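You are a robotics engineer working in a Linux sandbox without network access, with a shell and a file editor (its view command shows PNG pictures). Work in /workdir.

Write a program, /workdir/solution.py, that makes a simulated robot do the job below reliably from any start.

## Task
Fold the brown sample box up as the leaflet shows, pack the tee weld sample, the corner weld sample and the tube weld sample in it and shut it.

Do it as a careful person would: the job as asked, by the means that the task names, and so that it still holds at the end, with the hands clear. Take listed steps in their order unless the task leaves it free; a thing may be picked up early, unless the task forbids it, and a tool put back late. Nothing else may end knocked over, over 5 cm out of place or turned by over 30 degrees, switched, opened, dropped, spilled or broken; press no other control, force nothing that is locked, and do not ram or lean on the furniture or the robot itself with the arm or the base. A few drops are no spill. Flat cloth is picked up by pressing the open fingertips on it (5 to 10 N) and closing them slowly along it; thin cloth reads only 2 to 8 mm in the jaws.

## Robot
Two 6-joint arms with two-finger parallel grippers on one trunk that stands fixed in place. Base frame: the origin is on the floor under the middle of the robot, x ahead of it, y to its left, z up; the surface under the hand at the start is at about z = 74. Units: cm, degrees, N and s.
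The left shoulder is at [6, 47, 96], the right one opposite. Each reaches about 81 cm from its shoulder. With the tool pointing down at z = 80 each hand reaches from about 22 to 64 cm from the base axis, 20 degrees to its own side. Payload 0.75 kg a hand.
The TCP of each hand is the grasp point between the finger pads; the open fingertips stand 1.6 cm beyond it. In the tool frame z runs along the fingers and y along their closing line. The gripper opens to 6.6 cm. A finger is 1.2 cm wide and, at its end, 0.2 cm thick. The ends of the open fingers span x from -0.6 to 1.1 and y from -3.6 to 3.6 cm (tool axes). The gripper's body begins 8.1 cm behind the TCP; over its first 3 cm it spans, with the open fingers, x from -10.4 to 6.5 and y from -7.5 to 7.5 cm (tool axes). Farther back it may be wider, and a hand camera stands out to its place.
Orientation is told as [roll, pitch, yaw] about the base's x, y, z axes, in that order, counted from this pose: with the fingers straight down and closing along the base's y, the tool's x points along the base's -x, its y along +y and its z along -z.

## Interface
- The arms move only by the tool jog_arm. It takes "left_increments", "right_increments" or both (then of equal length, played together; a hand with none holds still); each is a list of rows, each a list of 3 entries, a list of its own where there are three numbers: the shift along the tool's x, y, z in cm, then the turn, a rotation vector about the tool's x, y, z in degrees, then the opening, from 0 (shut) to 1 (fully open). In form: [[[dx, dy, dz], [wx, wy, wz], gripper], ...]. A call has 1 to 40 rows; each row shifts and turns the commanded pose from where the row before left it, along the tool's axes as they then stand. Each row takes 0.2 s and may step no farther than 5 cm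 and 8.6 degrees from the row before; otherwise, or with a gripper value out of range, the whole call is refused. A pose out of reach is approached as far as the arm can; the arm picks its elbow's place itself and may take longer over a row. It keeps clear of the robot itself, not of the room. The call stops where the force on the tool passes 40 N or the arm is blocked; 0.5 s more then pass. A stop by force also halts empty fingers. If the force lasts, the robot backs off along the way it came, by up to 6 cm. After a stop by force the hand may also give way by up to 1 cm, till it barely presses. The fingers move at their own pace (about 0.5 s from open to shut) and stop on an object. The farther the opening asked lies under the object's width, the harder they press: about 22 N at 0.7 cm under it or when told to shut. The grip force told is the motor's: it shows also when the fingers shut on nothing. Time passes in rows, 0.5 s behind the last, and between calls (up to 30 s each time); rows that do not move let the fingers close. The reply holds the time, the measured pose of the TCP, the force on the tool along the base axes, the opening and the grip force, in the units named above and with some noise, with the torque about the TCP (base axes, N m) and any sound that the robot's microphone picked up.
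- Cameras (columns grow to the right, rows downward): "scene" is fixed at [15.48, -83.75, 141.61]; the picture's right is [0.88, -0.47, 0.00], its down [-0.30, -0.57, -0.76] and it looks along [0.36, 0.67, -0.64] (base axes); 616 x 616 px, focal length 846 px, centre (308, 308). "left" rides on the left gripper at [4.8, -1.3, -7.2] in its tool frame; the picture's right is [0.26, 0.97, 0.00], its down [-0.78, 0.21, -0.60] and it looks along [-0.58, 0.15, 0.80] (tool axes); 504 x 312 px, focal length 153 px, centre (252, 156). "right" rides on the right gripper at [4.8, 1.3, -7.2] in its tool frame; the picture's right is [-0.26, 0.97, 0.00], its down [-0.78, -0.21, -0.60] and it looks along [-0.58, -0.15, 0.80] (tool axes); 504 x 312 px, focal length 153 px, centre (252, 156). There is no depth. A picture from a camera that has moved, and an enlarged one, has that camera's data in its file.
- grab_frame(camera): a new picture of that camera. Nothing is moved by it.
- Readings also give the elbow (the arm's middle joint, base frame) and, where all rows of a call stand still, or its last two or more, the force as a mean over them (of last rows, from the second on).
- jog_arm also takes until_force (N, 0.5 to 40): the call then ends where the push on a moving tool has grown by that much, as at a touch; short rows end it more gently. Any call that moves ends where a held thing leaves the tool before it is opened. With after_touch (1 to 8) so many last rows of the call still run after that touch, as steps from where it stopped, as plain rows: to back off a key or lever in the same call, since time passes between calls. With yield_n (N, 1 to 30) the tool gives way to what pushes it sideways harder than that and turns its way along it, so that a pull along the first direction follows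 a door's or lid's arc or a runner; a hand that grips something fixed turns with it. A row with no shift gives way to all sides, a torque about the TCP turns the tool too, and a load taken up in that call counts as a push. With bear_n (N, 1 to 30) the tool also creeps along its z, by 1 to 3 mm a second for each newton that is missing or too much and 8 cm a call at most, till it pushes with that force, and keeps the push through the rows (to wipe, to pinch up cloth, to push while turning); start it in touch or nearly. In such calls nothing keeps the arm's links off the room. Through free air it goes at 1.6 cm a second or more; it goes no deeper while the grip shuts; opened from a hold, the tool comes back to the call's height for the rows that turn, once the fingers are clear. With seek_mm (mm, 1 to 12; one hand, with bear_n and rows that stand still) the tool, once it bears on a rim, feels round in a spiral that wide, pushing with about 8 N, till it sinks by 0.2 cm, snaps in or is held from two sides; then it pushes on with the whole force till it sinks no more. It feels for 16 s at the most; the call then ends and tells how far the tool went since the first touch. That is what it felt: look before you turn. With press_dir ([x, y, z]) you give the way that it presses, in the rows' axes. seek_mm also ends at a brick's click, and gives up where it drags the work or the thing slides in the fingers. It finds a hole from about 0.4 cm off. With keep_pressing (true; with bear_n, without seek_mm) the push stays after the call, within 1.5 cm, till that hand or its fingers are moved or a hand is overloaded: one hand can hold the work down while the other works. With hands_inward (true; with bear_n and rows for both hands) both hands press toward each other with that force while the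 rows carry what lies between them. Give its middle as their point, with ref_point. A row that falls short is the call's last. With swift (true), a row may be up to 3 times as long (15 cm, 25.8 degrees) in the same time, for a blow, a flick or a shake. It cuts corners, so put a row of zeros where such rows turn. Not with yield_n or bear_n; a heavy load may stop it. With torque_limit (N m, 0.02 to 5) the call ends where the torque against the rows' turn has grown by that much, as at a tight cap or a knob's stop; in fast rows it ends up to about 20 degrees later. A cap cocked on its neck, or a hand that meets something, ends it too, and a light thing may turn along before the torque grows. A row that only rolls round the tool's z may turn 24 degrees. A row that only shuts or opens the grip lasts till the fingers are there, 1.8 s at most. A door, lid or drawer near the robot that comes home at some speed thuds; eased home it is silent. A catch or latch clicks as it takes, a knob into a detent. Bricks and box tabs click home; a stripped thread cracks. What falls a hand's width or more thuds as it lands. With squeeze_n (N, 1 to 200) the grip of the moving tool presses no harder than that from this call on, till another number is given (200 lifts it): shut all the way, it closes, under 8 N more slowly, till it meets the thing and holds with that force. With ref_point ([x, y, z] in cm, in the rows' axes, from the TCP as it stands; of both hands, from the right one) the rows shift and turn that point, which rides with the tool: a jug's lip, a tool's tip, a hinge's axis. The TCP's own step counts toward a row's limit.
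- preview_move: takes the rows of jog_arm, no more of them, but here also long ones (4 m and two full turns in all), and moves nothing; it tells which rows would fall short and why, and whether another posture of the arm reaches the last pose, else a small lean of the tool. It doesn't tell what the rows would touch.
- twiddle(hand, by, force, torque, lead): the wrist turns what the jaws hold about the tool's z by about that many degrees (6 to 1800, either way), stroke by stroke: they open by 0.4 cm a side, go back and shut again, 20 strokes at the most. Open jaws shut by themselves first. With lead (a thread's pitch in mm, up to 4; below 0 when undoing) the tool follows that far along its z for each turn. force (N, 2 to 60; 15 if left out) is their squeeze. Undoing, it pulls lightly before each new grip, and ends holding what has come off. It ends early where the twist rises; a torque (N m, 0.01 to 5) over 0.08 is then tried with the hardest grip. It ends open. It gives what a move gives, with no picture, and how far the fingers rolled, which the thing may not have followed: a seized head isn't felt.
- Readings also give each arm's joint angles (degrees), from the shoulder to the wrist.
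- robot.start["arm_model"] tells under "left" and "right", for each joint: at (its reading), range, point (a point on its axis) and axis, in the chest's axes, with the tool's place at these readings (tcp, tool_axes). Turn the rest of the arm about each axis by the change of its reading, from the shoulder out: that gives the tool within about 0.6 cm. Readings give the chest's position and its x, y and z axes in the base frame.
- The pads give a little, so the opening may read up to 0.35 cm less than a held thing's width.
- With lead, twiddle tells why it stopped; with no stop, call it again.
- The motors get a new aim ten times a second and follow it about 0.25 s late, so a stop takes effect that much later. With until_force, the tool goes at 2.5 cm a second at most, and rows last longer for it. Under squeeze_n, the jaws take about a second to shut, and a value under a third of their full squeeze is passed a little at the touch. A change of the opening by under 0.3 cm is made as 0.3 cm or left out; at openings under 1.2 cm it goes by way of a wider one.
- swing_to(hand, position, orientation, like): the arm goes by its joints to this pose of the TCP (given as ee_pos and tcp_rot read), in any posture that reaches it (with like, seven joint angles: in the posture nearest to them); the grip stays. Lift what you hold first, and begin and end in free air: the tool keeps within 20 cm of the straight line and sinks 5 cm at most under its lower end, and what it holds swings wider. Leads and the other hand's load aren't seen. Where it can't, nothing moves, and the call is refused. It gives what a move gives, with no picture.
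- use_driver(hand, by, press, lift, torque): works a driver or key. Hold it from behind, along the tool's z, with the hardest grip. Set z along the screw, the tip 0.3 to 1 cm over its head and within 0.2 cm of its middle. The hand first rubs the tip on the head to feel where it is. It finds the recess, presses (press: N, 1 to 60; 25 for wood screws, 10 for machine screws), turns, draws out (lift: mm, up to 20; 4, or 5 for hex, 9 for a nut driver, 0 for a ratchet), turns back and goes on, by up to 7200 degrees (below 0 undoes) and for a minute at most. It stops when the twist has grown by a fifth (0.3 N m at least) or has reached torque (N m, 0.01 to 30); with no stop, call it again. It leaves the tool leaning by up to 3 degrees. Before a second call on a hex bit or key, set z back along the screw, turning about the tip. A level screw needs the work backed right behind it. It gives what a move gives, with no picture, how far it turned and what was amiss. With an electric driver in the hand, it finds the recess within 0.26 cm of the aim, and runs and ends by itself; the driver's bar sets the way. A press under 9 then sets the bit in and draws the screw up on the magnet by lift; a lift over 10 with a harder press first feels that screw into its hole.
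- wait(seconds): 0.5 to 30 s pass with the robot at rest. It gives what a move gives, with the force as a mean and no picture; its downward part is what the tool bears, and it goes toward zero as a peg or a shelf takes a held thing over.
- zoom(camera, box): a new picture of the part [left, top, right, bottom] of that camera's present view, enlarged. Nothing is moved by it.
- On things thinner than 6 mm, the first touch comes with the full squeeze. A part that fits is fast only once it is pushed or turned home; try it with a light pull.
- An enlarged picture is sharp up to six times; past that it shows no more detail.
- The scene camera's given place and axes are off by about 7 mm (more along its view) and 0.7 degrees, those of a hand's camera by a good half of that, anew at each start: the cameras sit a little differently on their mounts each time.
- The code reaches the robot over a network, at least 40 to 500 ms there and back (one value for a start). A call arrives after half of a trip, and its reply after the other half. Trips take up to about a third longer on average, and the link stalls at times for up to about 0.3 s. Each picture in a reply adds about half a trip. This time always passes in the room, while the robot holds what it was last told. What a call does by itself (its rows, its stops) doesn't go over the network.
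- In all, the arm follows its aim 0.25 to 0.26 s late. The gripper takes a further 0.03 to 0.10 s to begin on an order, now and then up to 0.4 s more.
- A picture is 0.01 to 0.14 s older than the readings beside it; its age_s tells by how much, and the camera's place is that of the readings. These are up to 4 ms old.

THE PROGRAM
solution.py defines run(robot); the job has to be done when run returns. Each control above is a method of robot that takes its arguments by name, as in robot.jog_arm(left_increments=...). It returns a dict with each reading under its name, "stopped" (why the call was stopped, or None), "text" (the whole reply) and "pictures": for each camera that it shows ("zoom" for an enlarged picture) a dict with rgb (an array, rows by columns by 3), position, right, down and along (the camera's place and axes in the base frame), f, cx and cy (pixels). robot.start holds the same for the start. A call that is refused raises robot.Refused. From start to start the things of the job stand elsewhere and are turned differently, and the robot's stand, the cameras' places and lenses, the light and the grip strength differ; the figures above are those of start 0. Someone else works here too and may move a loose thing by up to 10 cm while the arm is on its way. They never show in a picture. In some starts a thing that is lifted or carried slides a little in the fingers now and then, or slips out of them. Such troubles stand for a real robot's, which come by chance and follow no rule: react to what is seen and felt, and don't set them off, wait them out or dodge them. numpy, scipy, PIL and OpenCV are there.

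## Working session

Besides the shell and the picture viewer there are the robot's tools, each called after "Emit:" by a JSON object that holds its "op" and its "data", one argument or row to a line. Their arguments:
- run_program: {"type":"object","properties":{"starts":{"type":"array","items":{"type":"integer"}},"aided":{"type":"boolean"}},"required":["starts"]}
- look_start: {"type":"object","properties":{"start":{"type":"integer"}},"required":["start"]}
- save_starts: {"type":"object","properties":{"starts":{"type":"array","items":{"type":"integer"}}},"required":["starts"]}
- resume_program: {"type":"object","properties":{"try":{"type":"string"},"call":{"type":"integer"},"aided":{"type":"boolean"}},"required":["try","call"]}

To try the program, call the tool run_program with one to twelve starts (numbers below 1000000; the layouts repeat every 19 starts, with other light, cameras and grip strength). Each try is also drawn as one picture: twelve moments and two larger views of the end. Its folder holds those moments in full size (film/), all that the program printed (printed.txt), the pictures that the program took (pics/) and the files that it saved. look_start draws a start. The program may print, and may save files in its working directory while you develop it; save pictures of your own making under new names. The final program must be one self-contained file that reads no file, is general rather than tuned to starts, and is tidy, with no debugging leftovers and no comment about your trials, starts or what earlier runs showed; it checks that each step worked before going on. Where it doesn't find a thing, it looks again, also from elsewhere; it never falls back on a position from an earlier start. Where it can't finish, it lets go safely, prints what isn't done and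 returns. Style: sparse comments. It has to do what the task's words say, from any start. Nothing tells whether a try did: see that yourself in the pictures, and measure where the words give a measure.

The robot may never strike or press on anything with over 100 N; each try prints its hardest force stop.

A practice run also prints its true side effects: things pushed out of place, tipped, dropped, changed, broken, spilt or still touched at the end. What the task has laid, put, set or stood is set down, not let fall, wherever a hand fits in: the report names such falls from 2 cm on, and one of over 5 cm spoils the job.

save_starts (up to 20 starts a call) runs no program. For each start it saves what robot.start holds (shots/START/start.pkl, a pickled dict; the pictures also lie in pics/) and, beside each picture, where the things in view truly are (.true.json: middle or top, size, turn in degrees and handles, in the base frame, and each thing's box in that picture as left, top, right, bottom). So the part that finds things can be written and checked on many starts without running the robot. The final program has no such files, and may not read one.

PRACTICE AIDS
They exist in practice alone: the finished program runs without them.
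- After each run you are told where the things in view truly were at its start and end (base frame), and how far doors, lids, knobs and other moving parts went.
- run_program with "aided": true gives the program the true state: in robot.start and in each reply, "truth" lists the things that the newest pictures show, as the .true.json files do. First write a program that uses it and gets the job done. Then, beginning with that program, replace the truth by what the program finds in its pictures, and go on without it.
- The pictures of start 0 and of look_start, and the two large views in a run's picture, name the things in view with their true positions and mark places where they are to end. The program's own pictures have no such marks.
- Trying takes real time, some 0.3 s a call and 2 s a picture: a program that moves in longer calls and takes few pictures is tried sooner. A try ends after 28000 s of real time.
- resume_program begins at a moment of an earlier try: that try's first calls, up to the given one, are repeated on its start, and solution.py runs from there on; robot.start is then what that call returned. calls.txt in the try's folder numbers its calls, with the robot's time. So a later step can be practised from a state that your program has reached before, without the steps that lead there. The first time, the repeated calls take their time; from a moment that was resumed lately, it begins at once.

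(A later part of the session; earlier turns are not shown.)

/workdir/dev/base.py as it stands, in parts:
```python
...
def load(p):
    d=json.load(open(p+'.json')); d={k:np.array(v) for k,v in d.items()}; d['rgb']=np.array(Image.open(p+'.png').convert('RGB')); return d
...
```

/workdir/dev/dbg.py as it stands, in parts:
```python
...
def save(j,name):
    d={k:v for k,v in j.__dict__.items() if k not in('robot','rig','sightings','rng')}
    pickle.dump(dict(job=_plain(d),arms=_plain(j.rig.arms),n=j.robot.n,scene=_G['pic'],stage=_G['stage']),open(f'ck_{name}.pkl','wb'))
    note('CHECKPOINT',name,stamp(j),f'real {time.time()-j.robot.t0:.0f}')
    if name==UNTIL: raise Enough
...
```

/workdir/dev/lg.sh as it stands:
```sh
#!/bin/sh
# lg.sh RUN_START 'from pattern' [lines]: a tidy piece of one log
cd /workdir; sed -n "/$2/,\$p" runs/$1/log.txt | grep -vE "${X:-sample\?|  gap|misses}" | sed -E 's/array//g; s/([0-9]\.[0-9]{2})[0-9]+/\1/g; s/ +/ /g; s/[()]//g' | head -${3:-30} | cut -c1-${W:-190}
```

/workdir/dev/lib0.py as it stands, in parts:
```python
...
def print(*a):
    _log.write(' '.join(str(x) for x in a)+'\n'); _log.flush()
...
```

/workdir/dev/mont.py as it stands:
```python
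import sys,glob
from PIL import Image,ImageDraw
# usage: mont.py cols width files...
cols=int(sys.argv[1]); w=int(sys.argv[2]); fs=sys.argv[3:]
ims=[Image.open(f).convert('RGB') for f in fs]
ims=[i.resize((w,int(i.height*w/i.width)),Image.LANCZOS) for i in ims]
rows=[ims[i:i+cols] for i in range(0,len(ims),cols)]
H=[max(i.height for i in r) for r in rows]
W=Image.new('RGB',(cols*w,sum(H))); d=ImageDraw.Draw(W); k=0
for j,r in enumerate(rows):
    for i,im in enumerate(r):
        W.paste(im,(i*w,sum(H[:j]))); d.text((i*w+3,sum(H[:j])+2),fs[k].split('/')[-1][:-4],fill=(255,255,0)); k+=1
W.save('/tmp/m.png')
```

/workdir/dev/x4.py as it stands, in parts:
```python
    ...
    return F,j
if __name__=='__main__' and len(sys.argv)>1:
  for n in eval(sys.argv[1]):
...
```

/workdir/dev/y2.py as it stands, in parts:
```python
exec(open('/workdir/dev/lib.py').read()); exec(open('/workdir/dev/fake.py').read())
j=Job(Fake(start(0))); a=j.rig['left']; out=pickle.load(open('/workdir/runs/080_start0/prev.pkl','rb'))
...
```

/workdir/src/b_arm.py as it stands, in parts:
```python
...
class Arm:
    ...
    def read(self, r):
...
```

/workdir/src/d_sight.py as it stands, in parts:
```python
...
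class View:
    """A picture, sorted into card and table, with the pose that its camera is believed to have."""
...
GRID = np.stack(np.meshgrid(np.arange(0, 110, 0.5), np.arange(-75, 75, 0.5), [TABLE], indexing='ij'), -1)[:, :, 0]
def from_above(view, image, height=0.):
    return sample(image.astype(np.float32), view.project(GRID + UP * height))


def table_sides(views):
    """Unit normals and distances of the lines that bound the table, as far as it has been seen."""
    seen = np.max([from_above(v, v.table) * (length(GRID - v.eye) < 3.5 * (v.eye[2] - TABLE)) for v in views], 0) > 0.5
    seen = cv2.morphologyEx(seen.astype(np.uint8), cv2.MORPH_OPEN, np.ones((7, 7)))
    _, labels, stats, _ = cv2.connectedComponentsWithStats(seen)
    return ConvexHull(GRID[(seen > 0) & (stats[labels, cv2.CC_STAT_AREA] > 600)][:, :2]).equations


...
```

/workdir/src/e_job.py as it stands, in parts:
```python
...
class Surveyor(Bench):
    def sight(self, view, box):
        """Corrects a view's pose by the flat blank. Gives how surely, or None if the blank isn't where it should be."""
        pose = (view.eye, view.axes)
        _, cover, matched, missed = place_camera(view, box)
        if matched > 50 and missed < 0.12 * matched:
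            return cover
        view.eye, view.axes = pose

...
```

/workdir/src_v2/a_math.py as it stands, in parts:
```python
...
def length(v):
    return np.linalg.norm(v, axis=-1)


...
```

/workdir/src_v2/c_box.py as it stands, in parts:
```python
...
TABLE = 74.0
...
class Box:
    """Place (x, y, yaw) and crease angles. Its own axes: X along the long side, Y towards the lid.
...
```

```bash
cd /workdir && ls runs/085_start29/pics | head -30 | tr '\n' ' '; python3 - <<'EOF'
import pickle,numpy as np
np.set_printoptions(precision=2,suppress=True,linewidth=200)
for s in (20,21,23,27,28,29,31):
    d=pickle.load(open(f'/workdir/runs/085_start{s}/ck_survey.pkl','rb'))['job']; T=d['table']
    inl=lambda p:-(np.array(p)@T[:,:2].T+T[:,2]).max()
    print(s,[round(inl(p),1) for p in ((25,0),(30,-10),(35,-17),(20,15),(40,-30))],{k:v.tolist() for k,v in d['places'].items() if k in('ears','front')})
EOF
python3 dev/mont.py 3 420 runs/085_start29/pics/00[1-5]*.png runs/085_start29/film/$(ls runs/085_start29/film | tail -1)
```

```text
000_left.json 000_left.png 000_right.json 000_right.png 000_scene.json 000_scene.png 001_scene.json 001_scene.png 003_left.json 003_left.png 006_left.json 006_left.png 008_left.json 008_left.png 010_left.json 010_left.png 013_right.json 013_right.png 015_right.json 015_right.png 017_right.json 017_right.png 020_right.json 020_right.png 022_scene.json 022_scene.png 023_left.json 023_left.png 024_right.json 024_right.png 20 [np.float64(9.4), np.float64(7.3), np.float64(6.4), np.float64(8.0), np.float64(1.5)] {'ears': [37.5, -5.0, -42.0], 'front': [37.5, -3.5, -42.0]}
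21 [np.float64(7.9), np.float64(5.4), np.float64(3.4), np.float64(6.5), np.float64(-3.1)] {'ears': [36.0, -5.0, -42.0], 'front': [39.0, -2.0, -42.0]}
23 [np.float64(9.3), np.float64(6.1), np.float64(4.1), np.float64(8.0), np.float64(-2.3)] {'ears': [37.5, -5.0, -42.0], 'front': [39.0, -3.5, -42.0]}
27 [np.float64(11.3), np.float64(15.7), np.float64(20.3), np.float64(6.5), np.float64(21.5)] {'ears': [37.5, -5.0, -42.0], 'front': [37.5, -5.0, -42.0]}
28 [np.float64(6.4), np.float64(11.5), np.float64(16.2), np.float64(1.3), np.float64(20.8)] {'ears': [36.0, -3.5, -42.0], 'front': [36.0, -3.5, -42.0]}
29 [np.float64(7.2), np.float64(4.5), np.float64(2.5), np.float64(5.4), np.float64(-4.0)] {'ears': [37.5, -5.0, -42.0], 'front': [40.5, -2.0, -42.0]}
31 [np.float64(6.3), np.float64(11.1), np.float64(16.0), np.float64(1.5), np.float64(20.9)] {'ears': [37.5, -5.0, -42.0], 'front': [37.5, -5.0, -42.0]}
```

View /tmp/m.png

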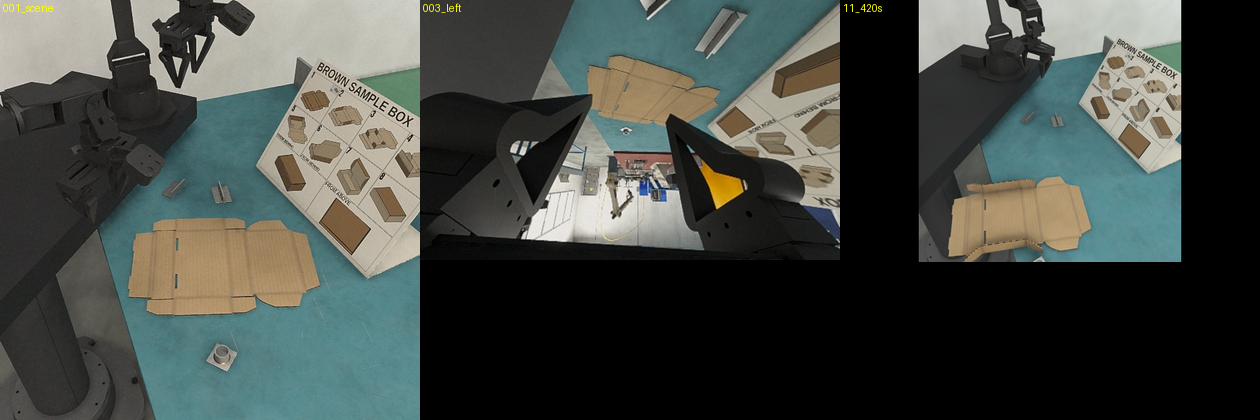

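```bash
cd /workdir && cat > dev/top.py <<'EOF'
import sys,glob,json
args=sys.argv[1:]; sys.argv=sys.argv[:1]
exec(open('/workdir/dev/lib.py').read())
from PIL import Image
def pic(f):
    d=json.load(open(f.replace('.png','.json'))); d=d.get('camera',d) if 'f' not in d else d
    return dict(d,rgb=np.array(Image.open(f).convert('RGB')))
def views_of(run,lo,hi): return [View(pic(f)) for f in sorted(glob.glob(f'/workdir/runs/{run}/pics/*.png')) if lo<=int(f.split('/')[-1][:3])<=hi and 'zoom' not in f]
if __name__=='__main__' and args:
  out=[]
  for run in args:
    V=views_of(run,2,24); T=pickle.load(open(f'/workdir/runs/{run}/ck_survey.pkl','rb'))['job']['table']
    m=[(from_above(v,v.table)*(length(GRID-v.eye)<3.5*(v.eye[2]-TABLE))) for v in V]
    im=np.stack([np.max(m,0)*120,np.sum(m,0)*40,(-(GRID[...,:2]@T[:,:2].T+T[:,2]).max(-1)>0)*120],-1).clip(0,255).astype(np.uint8)
    im[::20,::20]=255; out.append(im[::-1,::-1])
  Image.fromarray(np.concatenate(out,1)).resize((len(out)*450,330)).save('/tmp/m.png')
EOF
head -c 400 runs/085_start29/pics/003_left.json; python3 dev/top.py 085_start29 085_start23 085_start20
```

```text
{"position": [17.79, 33.72, 95.9], "right": [0.7268, 0.6865, -0.0243], "down": [0.2623, -0.2448, 0.9334], "along": [0.6348, -0.6848, -0.358], "f": 153.4, "cx": 252.0, "cy": 156.0, "age_s": 0.037}
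```

View /tmp/m.png

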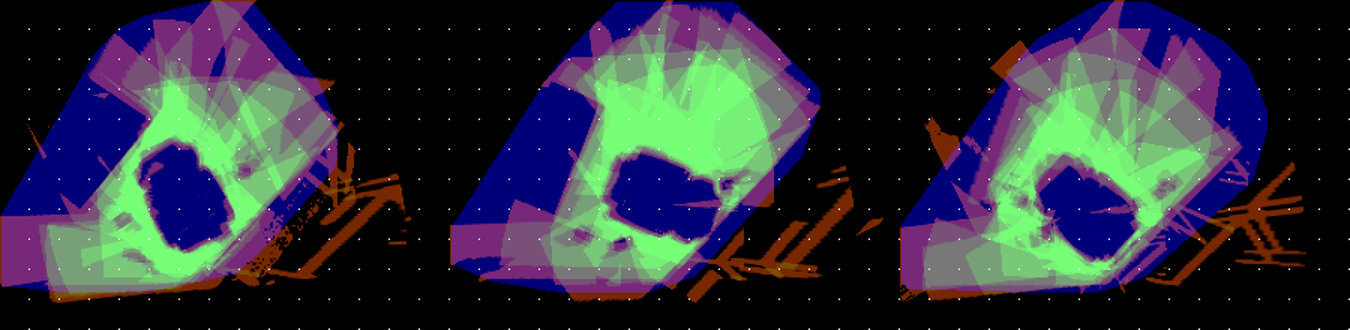

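```bash
cd /workdir && python3 - <<'EOF'
f='src/d_sight.py'; s=open(f).read()
a=s.index("    seen = np.max([from_above(v, v.table) *"); b=s.index("    _, labels, stats, _ =")
s=s[:a]+"""    votes = []
    for view in views:
        tints = view.rgb / (view.rgb.sum(-1, keepdims=True) + 1)
        usual = np.median(np.r_[tints[view.table], [[0.2, 0.4, 0.4]]], 0)
        alike = view.table & (length(tints - usual) < 0.45 * length(usual - 1 / 3))
        unlike = ~view.table & ~view.card & (view.rgb.sum(-1) > 200)
        near = length(GRID - view.eye) < 3.5 * (view.eye[2] - TABLE)
        votes.append([from_above(view, kind) * near for kind in (alike, unlike)])
    alike, unlike = np.sum(votes, 0)
    seen = cv2.morphologyEx(((alike > 1.5) & (alike > unlike)).astype(np.uint8), cv2.MORPH_OPEN, np.ones((5, 5)))
"""+s[b:]
s=s.replace("cv2.CC_STAT_AREA] > 600","cv2.CC_STAT_AREA] > 400")
open(f,'w').write(s)
f='dev/top.py'; s=open(f).read()
s=s.replace("V=views_of(run,2,24); T=pickle.load(open(f'/workdir/runs/{run}/ck_survey.pkl','rb'))['job']['table']",
"""V=views_of(run,2,24); bx=Box(pickle.load(open(f'/workdir/runs/{run}/ck_survey.pkl','rb'))['job']['box'][2]['place']); V=[v for v in V if Surveyor.sight(None,v,bx) is not None]; T=table_sides(V)
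    print(run,len(V),[round(float(-(np.array(p)@T[:,:2].T+T[:,2]).max()),1) for p in ((25,0),(30,-10),(35,-17),(20,15),(40,-30))],[round(float(-(np.array(p)@H[:,:2].T+H[:,2]).max()),1) for H in [pickle.load(open('/workdir/dev/hulls.pkl','rb'))[int(run.split('start')[1])%19]] for p in ((25,0),(30,-10),(35,-17),(20,15),(40,-30))])""")
s=s.replace("Image.fromarray(np.concatenate(out,1)).resize((len(out)*450,330))","out+=[out[0]*0]*(-len(out)%4); Image.fromarray(np.concatenate([np.concatenate(out[i:i+4],1) for i in range(0,len(out),4)]))")
open(f,'w').write(s)
EOF
python3 dev/top.py 085_start{29,23,20,21,27,28,31} 078_start13
```

```text
085_start29 11 [-2.1, -5.7, -7.1, 4.3, -12.7] [-5.0, -6.0, -7.4, -3.1, -13.1]
085_start23 10 [2.5, -1.1, -2.5, 4.0, -8.2] [2.8, -0.8, -2.3, 4.6, -8.0]
085_start20 10 [3.0, -0.4, -1.7, 6.7, -7.2] [2.6, -0.8, -2.2, 4.8, -7.8]
085_start21 11 [3.2, -0.4, -1.8, 4.5, -7.4] [2.7, -0.5, -1.7, 4.5, -7.1]
085_start27 11 [8.5, 4.9, 3.4, 5.0, -2.3] [7.4, 3.9, 2.5, 5.9, -3.2]
085_start28 11 [5.4, 10.3, 15.2, 0.5, 20.1] [5.4, 10.3, 15.3, 0.4, 20.2]
085_start31 10 [5.5, 10.4, 15.3, 0.5, 20.2] [5.0, 10.0, 15.0, -0.0, 20.0]
078_start13 9 [-0.5, 4.5, 9.5, -5.5, 14.5] [-0.0, 5.0, 10.0, -5.0, 15.0]
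```

View /tmp/m.png

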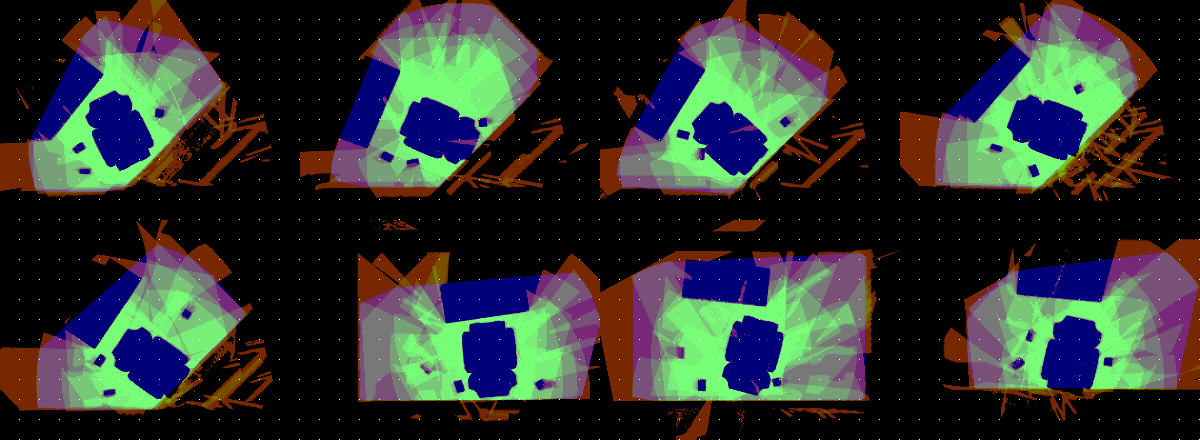

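```bash
cd /workdir && W=175 dev/lg.sh 085_start20 'CHECKPOINT raised' 14; echo; X="sample|gap|misses|table|peak" W=175 dev/lg.sh 085_start21 'CHECKPOINT sides' 12; echo; W=150 dev/lg.sh 085_start27 'CHECKPOINT fold_back' 16
```

```text
CHECKPOINT raised #235 t=383 real 310
STEP lock the front wall 0
share 2.30, 'right', Plane2.0, -1, -20,, 2, 4, 40, 30, 225
 look #239 t=386 320/2 ls=89/87 rs=92/86 lfe=96/97 rfe=96/102 lbe=97/98 rbe=86/94 fw=47/45 wt=11/18 iw=8/2 [ 37.9 -2.9 -43.1] err[ 0. -0.6 -1.1]
 snap #242 t=394 over ls=89/86 rs=92/86 lfe=96/97 rfe=96/102 lbe=97/98 rbe=86/94 fw=47/88 wt=11/71 iw=8/11 [ 37.9 -2.9 -43.1] err[ 0. -0.6 -1.1]
 STOP 243 stopped in row 10 right hand: the force on the tool passed its limit at 40 N the readings are from after the stop; t
TROUBLE lock the front wall a hand was stopped: stopped in row 10 right hand: the force on the tool passed its limit at 40 N the readings are from after the stop; the commande
 snap #244 t=397 ls=89/91 rs=92/92 lfe=96/97 rfe=96/101 lbe=97/98 rbe=86/94 fw=47/86 wt=11/90 iw=8/21 [ 37.9 -2.9 -43.1] err[ 0. -0.6 -1.1]
 look #250 t=406 554/4 ls=93/91 rs=92 lfe=96/97 rfe=96/100 lbe=97/98 rbe=86 fw=49/49 wt=40/50 iw=22/9 [ 40.9 -0.3 -34.5] err[ 0. -0.6 -0.5]
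drag {'left': [-6., 17.], 'right': [0., 3.]} [ 37.5 -3.5 -42. ]
 look #254 t=412 378/10 ls=96/91 rs=93/92 lfe=96 rfe=96/100 lbe=97/98 rbe=87/94 fw=49/49 wt=40 iw=21/9 [ 40.9 -0.4 -34.4] err[ 0. -0.7 -0.4]
 look #263 t=422 401/11 ls=96/91 rs=93/92 lfe=96 rfe=96/100 lbe=97/98 rbe=87/94 fw=48/47 wt=41/50 iw=21/9 [ 38. -3.8 -39.4] err[ 0. -0.6 -0.4]
STEP lock the front wall 1
 look #267 t=428 431/4 ls=95/91 rs=97/92 lfe=96/97 rfe=96/100 lbe=98/98 rbe=89/94 fw=47/47 wt=40/50 iw=20/9 [ 38. -3.7 -39.5] err[ 0. -0.5 -0.5]

CHECKPOINT sides #182 t=258 real 227
STEP fold an ear in 0
share 3.0, 'left', 1, 15, 6, -9, 12, -90, 0
 look #187 t=263 401/13 ls=94/93 rs=92/89 lfe=-24/-36 rfe=-26/-25 lbe=-37/-36 rbe=-30 [ 36.8 -5.5 -43. ] err[ 0.2 -0.4 -1. ]
 snap #192 t=274 flat ls=94/93 rs=92/88 lfe=-24/-35 rfe=-26/-25 lbe=-37/4 rbe=-30/-25 fw=0/-2 bw=0/-2 [ 35.4 -6.8 -43. ] err[-1.2 2.9 8. ] TILT 23
 look #196 t=278 22/526 ls=93/93 rs=92/88 lfe=-24/-35 rfe=-25/-25 lbe=32/4 rbe=-30/-25 fw=0/-3 bw=0/-2 [ 37.5 -7.3 -41.8] err[ 0.6 2.6 12.2] TILT 23
 look #196 t=278 WIDE 5/374 ls=94/93 rs=92/88 lfe=-24/-35 rfe=-25/-25 lbe=80/4 rbe=-30/-25 fw=0/-3 bw=0/-2 [ 33.8 -11.5 -66.9] err[ -3.1 -1.6 -12.9] TILT 23
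TROUBLE fold an ear in the box is not to be seen as it should be
 snap #197 t=278 ls=94/93 rs=92/88 lfe=-24/-35 rfe=-26/-25 lbe=96/4 rbe=-30/-25 fw=0/-3 bw=0/-2 [ 35.4 -6.8 -43. ] err[-1.5 3.1 11. ] TILT 23
 look #203 t=288 350/25 ls=95/93 rs=92/88 lfe=-27/-35 rfe=-26/-25 lbe=64/4 rbe=-29/-25 fw=0/-2 [ 36.8 -10.4 -55.2] err[ 0.2 -0.4 -1.2]
drag {'left': [-6., 17.], 'right': [-0., 3.]} [ 36. -5. -42.]
 look #207 t=291 377/22 ls=96/93 rs=90/88 lfe=-30 rfe=-25/-25 lbe=64/4 rbe=-28/-25 fw=0/-2 [ 36.8 -10.4 -55.2] err[ 0.2 -0.4 -1.2]

CHECKPOINT fold_back #272 t=391 real 320
share 3.0, 'right', 0, -1, 0, 90, 15, 70, 18
 look #276 t=395 394/23 bw=33/36 [ 38.8 -0.3 -36.3] err[-0.2 -0.3 -0.3]
 look #282 t=405 407/4 bw=34/35 lw=0/1 [ 32.6 -5.9 -41.9] err[-0.2 -0.3 0.1]
STEP fold the wings and the flap 0
share 3.0, 'left', 55, -1, 35, 105, 0, 0.5, 12, -90, 0
 look #286 t=408 324/13 bw=35/35 lw=0/1 [ 32.6 -5.9 -41.9] err[-0.2 -0.3 0.1]
 snap #292 t=418 peak bw=35/35 lw=0/105 [ 32.4 -5.9 -41.9] err[-0.4 -0.4 0.1]
 look #296 t=421 345/7 bw=34/36 lw=55/54 [ 32.6 -5.8 -42.1] err[-0.2 -0.3 -0.1]
STEP fold the wings and the flap 0
TROUBLE fold the wings and the flap the hands cannot get at the box
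 snap #297 t=421 bw=34/36 lw=55/54 [ 32.6 -5.8 -42.1] err[-0.2 -0.3 -0.1]
 look #303 t=430 623/18 bw=35 lid=0/-2 lw=55/54 [ 32.7 -5.9 -41.9] err[-0.1 -0.4 0.1]
STEP fold the wings and the flap 1
TROUBLE fold the wings and the flap the hands cannot get at the box
 snap #304 t=430 bw=35 lid=0/-2 lw=55/54 [ 32.7 -5.9 -41.9] err[-0.1 -0.4 0.1]
```

```bash
cd /workdir && X="sample|gap|share|STEP" W=130 dev/lg.sh 085_start28 'CHECKPOINT cleared' 200 | awk '/^drag/{printf "\n%s ",$0} /misses/{m=$0} /look/{if(m){printf "%s =>%s", m, substr($0,index($0,"[")); m=""}} /CHECKPOINT prepare/{exit}' | sed -E "s/'left': //; s/'right': //; s/ +/ /g" | cut -c1-200; echo; X="sample|gap|misses|snap|STEP" W=150 dev/lg.sh 085_start31 'CHECKPOINT fold_front' 18
```

```text
drag {[-0., 3.]} [39.66 -0.16 95.25] misses [-0.12 -0.13 0. ] =>[41.4 -5.2 93.9] err[-0.5 0.2 -0.1]
drag {[11., -0.], [-11., 0.]} [39.67 -0.25 93.94] misses [-0.23 -0.07 0. ] [ 0.36 -0.17 0. ] =>[40. -1. 93.4] err[-0.5 0.1 0.4]
drag {[11., 0.], [-6. , -7.6]} [39.88 -3.66 48.26] misses [0.08 0.2 0. ] [0.16 0.08 0. ] =>[39.5 -4. 59.3] err[ 0.2 0.2 -6.7]
drag {[ 6., 12.], [ 0. , -7.6]} [37.74 -5.41 11.93] misses [-0.36 -0.24 0. ] [ 0.17 -0.15 0. ] =>[36.9 -5.6 14.8] err[ 0.4 0.4 -22.2]
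drag {[ 6., 12.], [ 6. , -7.6]} [36.01 -5.68 -2.04] misses [-0.37 -0.45 0. ] [0.06 0.13 0. ] =>[35.4 -6.7 12.9] err[-0.4 -0. -0.1]
drag {[ 6., 17.], [-0., -3.]} [ 36. -3.5 -42. ] misses [ 0.09 -0.01 0. ] [ 0.22 -0.15 0. ] =>[ 36.5 -3.2 -40.6] err[ 1.1 0.9 -38.6]
drag {[ 6., 17.], [ 6., -3.]} [ 36. -3.5 -42. ] misses [-0.13 0.21 0. ] [ 0.29 -0.26 0. ] =>[ 36.3 -3.8 -39.1] err[ 1.2 0.8 -18.1]
drag {[-0., 17.], [ 6., -3.]} [ 36. -3.5 -42. ] misses [-0.14 -0.15 0. ] [ 0.45 -0.69 0. ] =>[ 34.9 -4.3 -34.1] err[-0.1 0.6 -9.1]
drag {[-0., 17.], [ 6., -3.]} [ 36. -3.5 -42. ] misses [-0.11 -0.11 0. ] [-0.63 0.57 0. ] =>[ 35.2 -4.9 -30.3] err[-0.5 0.1 0.7]
drag {[-6., 17.], [11., -0.]} [ 36. -3.5 -42. ] misses [ 0.12 -0.01 0. ] [ 0.01 -0.2 0. ] =>[ 35.2 -4.6 -34.7] err[-0.5 0.1 0.3]
drag {[-6., 17.], [11., 0.]} [ 36. -3.5 -42. ] misses [-0. -0.05 0. ] [0. 0.15 0. ] =>[ 36.5 -6. -33.1] err[-0.5 0.1 -0.1]
drag {[-6., 17.], [11., -0.]} [ 36. -3.5 -42. ] misses [0.22 0.13 0. ] [ 0.34 -0.6 0. ] =>[ 36.1 -3.9 -40.2] err[-0.5 0. -0.2]

CHECKPOINT fold_front #276 t=455 real 357
share 3.0, 'right', 0, -1, 0, 120, 15, 70, 18
 look #281 t=462 590/15 [ 38.7 -4.8 -40.1] err[-0.2 0.2 -0.1]
 look #287 t=472 552/11 [ 38.1 0.1 -36.2] err[-0.3 0.2 -0.2]
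share 2.59, 'left', -1, 1, 40, 300, 15, 70, 18
 look #291 t=478 617/18 [ 38.2 0.1 -36.1] err[-0.2 0.2 -0.1]
 look #301 t=508 497/218 bw=43/43 lw=0/1 [ 38.3 -0. -36.3] err[-0.2 0.3 -0.3]
 look #301 t=508 WIDE 497/218 bw=43/43 lw=0/1 [ 38.3 -0. -36.3] err[-0.2 0.3 -0.3]
TROUBLE raise the back wall the box is not to be seen as it should be
 look #307 t=516 515/163 bw=45/43 lw=0/1 [ 38.3 -0.2 -36. ] err[-0.2 0.1 0. ]
CHECKPOINT fold_back #307 t=516 real 398
share 3.0, 'right', 0, -1, 0, 90, 15, 70, 18
 look #311 t=521 399/205 bw=44/43 [ 38.4 -0.1 -36.1] err[-0.1 0.2 -0.1]
 look #311 t=521 WIDE 398/205 bw=44/43 [ 38.4 -0.1 -36.1] err[-0.1 0.2 -0.1]
TROUBLE fold the wings and the flap the box is not to be seen as it should be
 look #317 t=529 523/158 bw=45/43 lw=0/1 [ 38.3 -0.2 -36.1] err[-0.2 0.1 -0.1]
share 3.0, 'right', 0, -1, 0, 180, 15, -70, 18
 look #321 t=533 444/234 bw=43/43 lw=0/1 [ 38.3 -0.1 -36. ] err[-0.2 0.2 0. ]
```

```bash
cd /workdir && ls runs/085_start31/pics | grep -E "^(299|300|301).*png"; ls runs/085_start20/pics | grep -E "^(23[6-9]|24[0-4]).*png"; cat > /tmp/t.py <<'EOF'
exec(open('/workdir/dev/top.py').read().split("if __name__")[0])
V=views_of('085_start31',299,301); ims=[]
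for v in V:
    k=np.stack([v.card*255,v.table*160,v.table*160],-1).astype(np.uint8); im=np.concatenate([v.rgb.astype(np.uint8),k],0 if v.rgb.shape[0]<400 else 1)
    ims.append(cv2.resize(im,(int(im.shape[1]*400/im.shape[0]),400)))
Image.fromarray(np.concatenate(ims,1)).save('/tmp/a.png')
EOF
python3 /tmp/t.py; python3 dev/mont.py 4 360 runs/085_start20/pics/{237,238,242,244}*.png
```

```text
301_left.png
239_left.png
240_right.png
241_scene.png
243_left.png
244_right.pngTraceback (most recent call last):
  File "/workdir/dev/mont.py", line 5, in <module>
    ims=[Image.open(f).convert('RGB') for f in fs]
         ~~~~~~~~~~^^^
    fp = builtins.open(filename, "rb")
FileNotFoundError: [Errno 2] No such file or directory: 'runs/085_start20/pics/237*.png'
```

View /tmp/a.png

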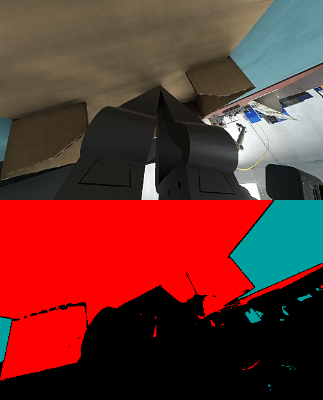

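View /tmp/m.png

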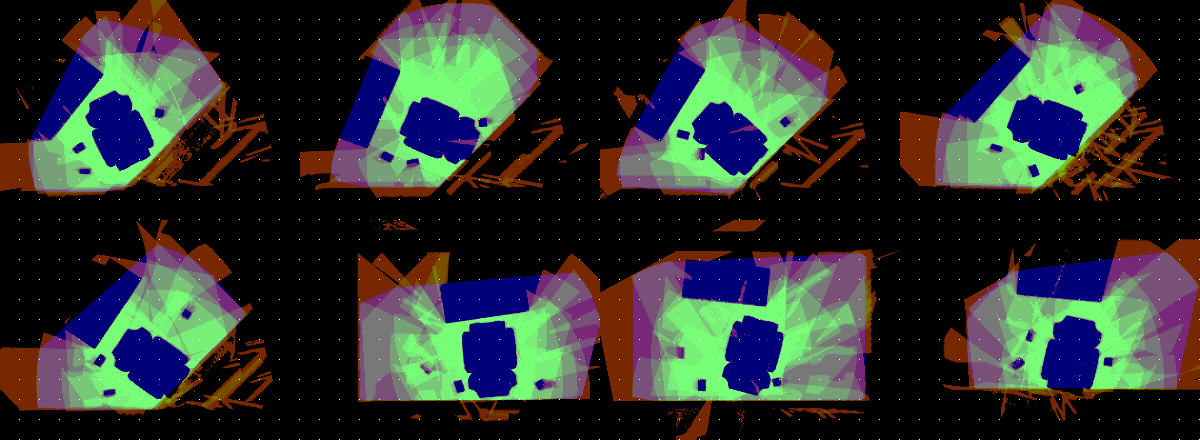

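```bash
cd /workdir && ls && wc -l src/*.py && cat dev/mk.sh && cat dev/dbg.py
```

```text
__pycache__
dev
pics
runs
shots
solution.py
src
src_v1
src_v2
start0
    72 src/a_math.py
   223 src/b_arm.py
   114 src/c_box.py
   332 src/d_sight.py
   410 src/e_job.py
   301 src/f_fold.py
   204 src/g_lid.py
   150 src/h_pack.py
   151 src/i_all.py
  1957 total
#!/bin/sh
# mk.sh [UNTIL] ["checkpoint.pkl ..."] [extra.py]
cd /workdir; cat src/*.py dev/dbg.py $3 > solution.py
python3 - "$1" $2 >> solution.py <<'EOP'
import sys,base64,zlib,pickle
print('UNTIL=%r'%sys.argv[1])
B=[open(f,'rb').read() for f in sys.argv[2:]]
print('STATE=%r'%([base64.b64encode(zlib.compress(b)).decode() for b in B] or None))
for f,b in zip(sys.argv[2:],B): print(f,'resume at call',pickle.loads(b)['n'],file=sys.stderr)
EOP
python3 -m py_compile solution.py
import pickle, base64, zlib, time, traceback
np.set_printoptions(precision=2,suppress=True,linewidth=200)
_log=open('log.txt','w'); _G={'spy':None,'v':None}
def note(*a):
    _log.write(' '.join(str(round(float(x),2)) if isinstance(x,(float,np.floating)) else str(x) for x in a).replace('np.float64','').replace('\n',' ')+'\n'); _log.flush()
def tparse(r):
    t=r.get('truth',[]); t=t['things'] if isinstance(t,dict) else t
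    return {x['name'].replace('brown sample box ','').replace('brown sample box','box'):x for x in t}
SHORT={'left side':('ls',('side',-1)),'right side':('rs',('side',1)),'left front ear':('lfe',('front ear',-1)),'right front ear':('rfe',('front ear',1)),'left back ear':('lbe',('back ear',-1)),'right back ear':('rbe',('back ear',1)),'front wall':('fw','front'),'wall top':('wt','top'),'inner wall':('iw','inner'),'back wall':('bw','back'),'lid':('lid','lid'),'left lid wing':('lw',('wing',-1)),'right lid wing':('rw',('wing',1)),'lid flap':('fl','flap')}
def angs(j,T,box=None):
    box=box or j.box; out=[]
    for k,(s,n) in SHORT.items():
        e=box.angles[n]+(box.angles['base'] if n=='back' else 0); t=T[k]['now'] if k in T else None
        if n in j.locked and (t is None or abs(t-e)<15) or j.locked and 'ear' in k and (t is None or abs(t-e)<15): continue
        if abs(e)>1 or t is not None and abs(t)>1: out.append(f"{s}={e:.0f}"+(f"/{t:.0f}" if t is not None else ''))
    if box.angles['base']>1: out.append(f"base={box.angles['base']:.0f}")
    out.append(str(box.place.round(1)))
    if 'box' in T: d=box.place-[*T['box']['centre'][:2],T['box']['yaw']]; d[2]=wrap(d[2]); out.append('err'+str(d.round(1))+(f" TILT {T['box']['tilt']}" if T['box']['tilt'] else ''))
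    return ' '.join(out)
class Spy:
    def __init__(s,robot,n=0): s._r=robot; s.n=n; s.start=robot.start; s.Refused=robot.Refused; s.clock=0; s.T={}; s.aided='truth' in robot.start; _G['spy']=s; s.t0=time.time()
    def __getattr__(s,k):
        f=getattr(s._r,k)
        def g(**kw):
            r=f(**kw); s.n+=1; s.clock=r.get('clock',s.clock)
            if k in('jog_arm','wait','swing_to'): s.T={}
            else: s.T.update(tparse(r))
            for l in r['text'].split('\n'):
                if any(w in l.lower() for w in ('click','thud','sound','heard','crack')): note('  SOUND',l[:150])
            if k=='jog_arm':
                if r['stopped']: note('  STOP',s.n,r['stopped'][:120])
                for l in r['text'].split('\n'):
                    if any(w in l for w in ('short','clear','reach','itself')): note('  TEXT',s.n,l[:200])
            return r
        return g
def stamp(j): return f'#{j.robot.n} t={j.robot.clock:.0f}'
def snap(j,p=(0,0,2),half=18,tag='',*vals):
    if not j.box: return
    v=_G['v']; P=j.box.world(p); u,w=v.project(P); s=half*v.f/((P-v.eye)@v.axes[:,2])
    s=min(s,307); u=np.clip(u,s,616-s); w=np.clip(w,s,616-s)
    j.robot.zoom(camera='scene',box=[int(u-s),int(w-s),int(u+s),int(w+s)]); note('  snap',stamp(j),tag,*vals,angs(j,j.robot.T))
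def peek(j,tag,*vals):
    if j.robot.aided: snap(j,(0,2,2),18,tag,*vals)
    else: note('  peek',stamp(j),tag,*vals)
def looked(j,views,box,matched,missed,wide): note('  look',stamp(j),'WIDE'*wide,f'{matched}/{missed}',angs(j,j.robot.T,box))
def spotted(j,views,found):
    T=j.robot.T; out=[]
    for k,p in found.items():
        t=T.get(k+' weld sample'); out.append(f'{k} {p.round(1)}'+(' err'+str((p-[*t['centre'][:2],t['yaw']]).round(1)) if t else ''))
    note('  spotted',stamp(j),*out)
def _plain(o):
    if isinstance(o,dict): return {k:_plain(v) for k,v in o.items()}
    if isinstance(o,list): return [_plain(v) for v in o]
    if isinstance(o,tuple): return tuple(_plain(v) for v in o)
    if type(o).__name__ in ('Box','Arm'): return ('@',type(o).__name__,_plain(o.__dict__))
    return o
def _rich(o):
    if isinstance(o,dict): return {k:_rich(v) for k,v in o.items()}
    if isinstance(o,list): return [_rich(v) for v in o]
    if isinstance(o,tuple) and len(o)==3 and isinstance(o[0],str) and o[0]=='@':
        x=globals()[o[1]].__new__(globals()[o[1]]); x.__dict__.update(_rich(o[2])); return x
    if isinstance(o,tuple): return tuple(_rich(v) for v in o)
    return o
class Enough(Exception): pass
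def save(j,name):
    d={k:v for k,v in j.__dict__.items() if k not in('robot','rig','sightings','rng')}
    pickle.dump(dict(job=_plain(d),arms=_plain(j.rig.arms),n=j.robot.n,scene=_G['pic'],stage=_G['stage']),open(f'ck_{name}.pkl','wb'))
    note('CHECKPOINT',name,stamp(j),f'real {time.time()-j.robot.t0:.0f}')
    if name==UNTIL: raise Enough
def run(robot):
    if STATE is None or robot.start.get('clock',0)<1:
        j=Job(Spy(robot)); _G['pic']={**robot.start['pictures']['scene'],'rgb':np.zeros((4,4,3),np.uint8)}; first=0
    else:
        d=min((pickle.loads(zlib.decompress(base64.b64decode(x))) for x in STATE),key=lambda d:sum(length(d['arms'][h][2]['told'][0]-robot.start[h+'_ee_pos']) for h in HANDS)); j=Job.__new__(Job); j.__dict__.update(_rich(d['job'])); j.robot=Spy(robot,d['n']); j.rng=np.random.default_rng(0); j.sightings=[]; j.surveyed=[]
        j.rig=Rig.__new__(Rig); j.rig.robot=j.robot; j.rig.arms=_rich(d['arms']); j.rig.heard=''; j.rig.carrying=None; j.rig.adrift=False; j.rig.take(robot.start); _G['pic']=d['scene']; first=d['stage']
    _G['v']=View(_G['pic'])
    try:
        if 'experiment' in globals(): return experiment(j)
        for i,(name,stage) in list(enumerate(STAGES.items()))[first:]:
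            _G['stage']=i; stage(j); _G['stage']=i+1; save(j,stage.__name__)
        note('DONE',stamp(j))
    except Enough: pass
    except Trouble as e:
        note('GAVE UP',e); snap(j)
    except Exception:
        note('CRASH',traceback.format_exc()[-900:])
```

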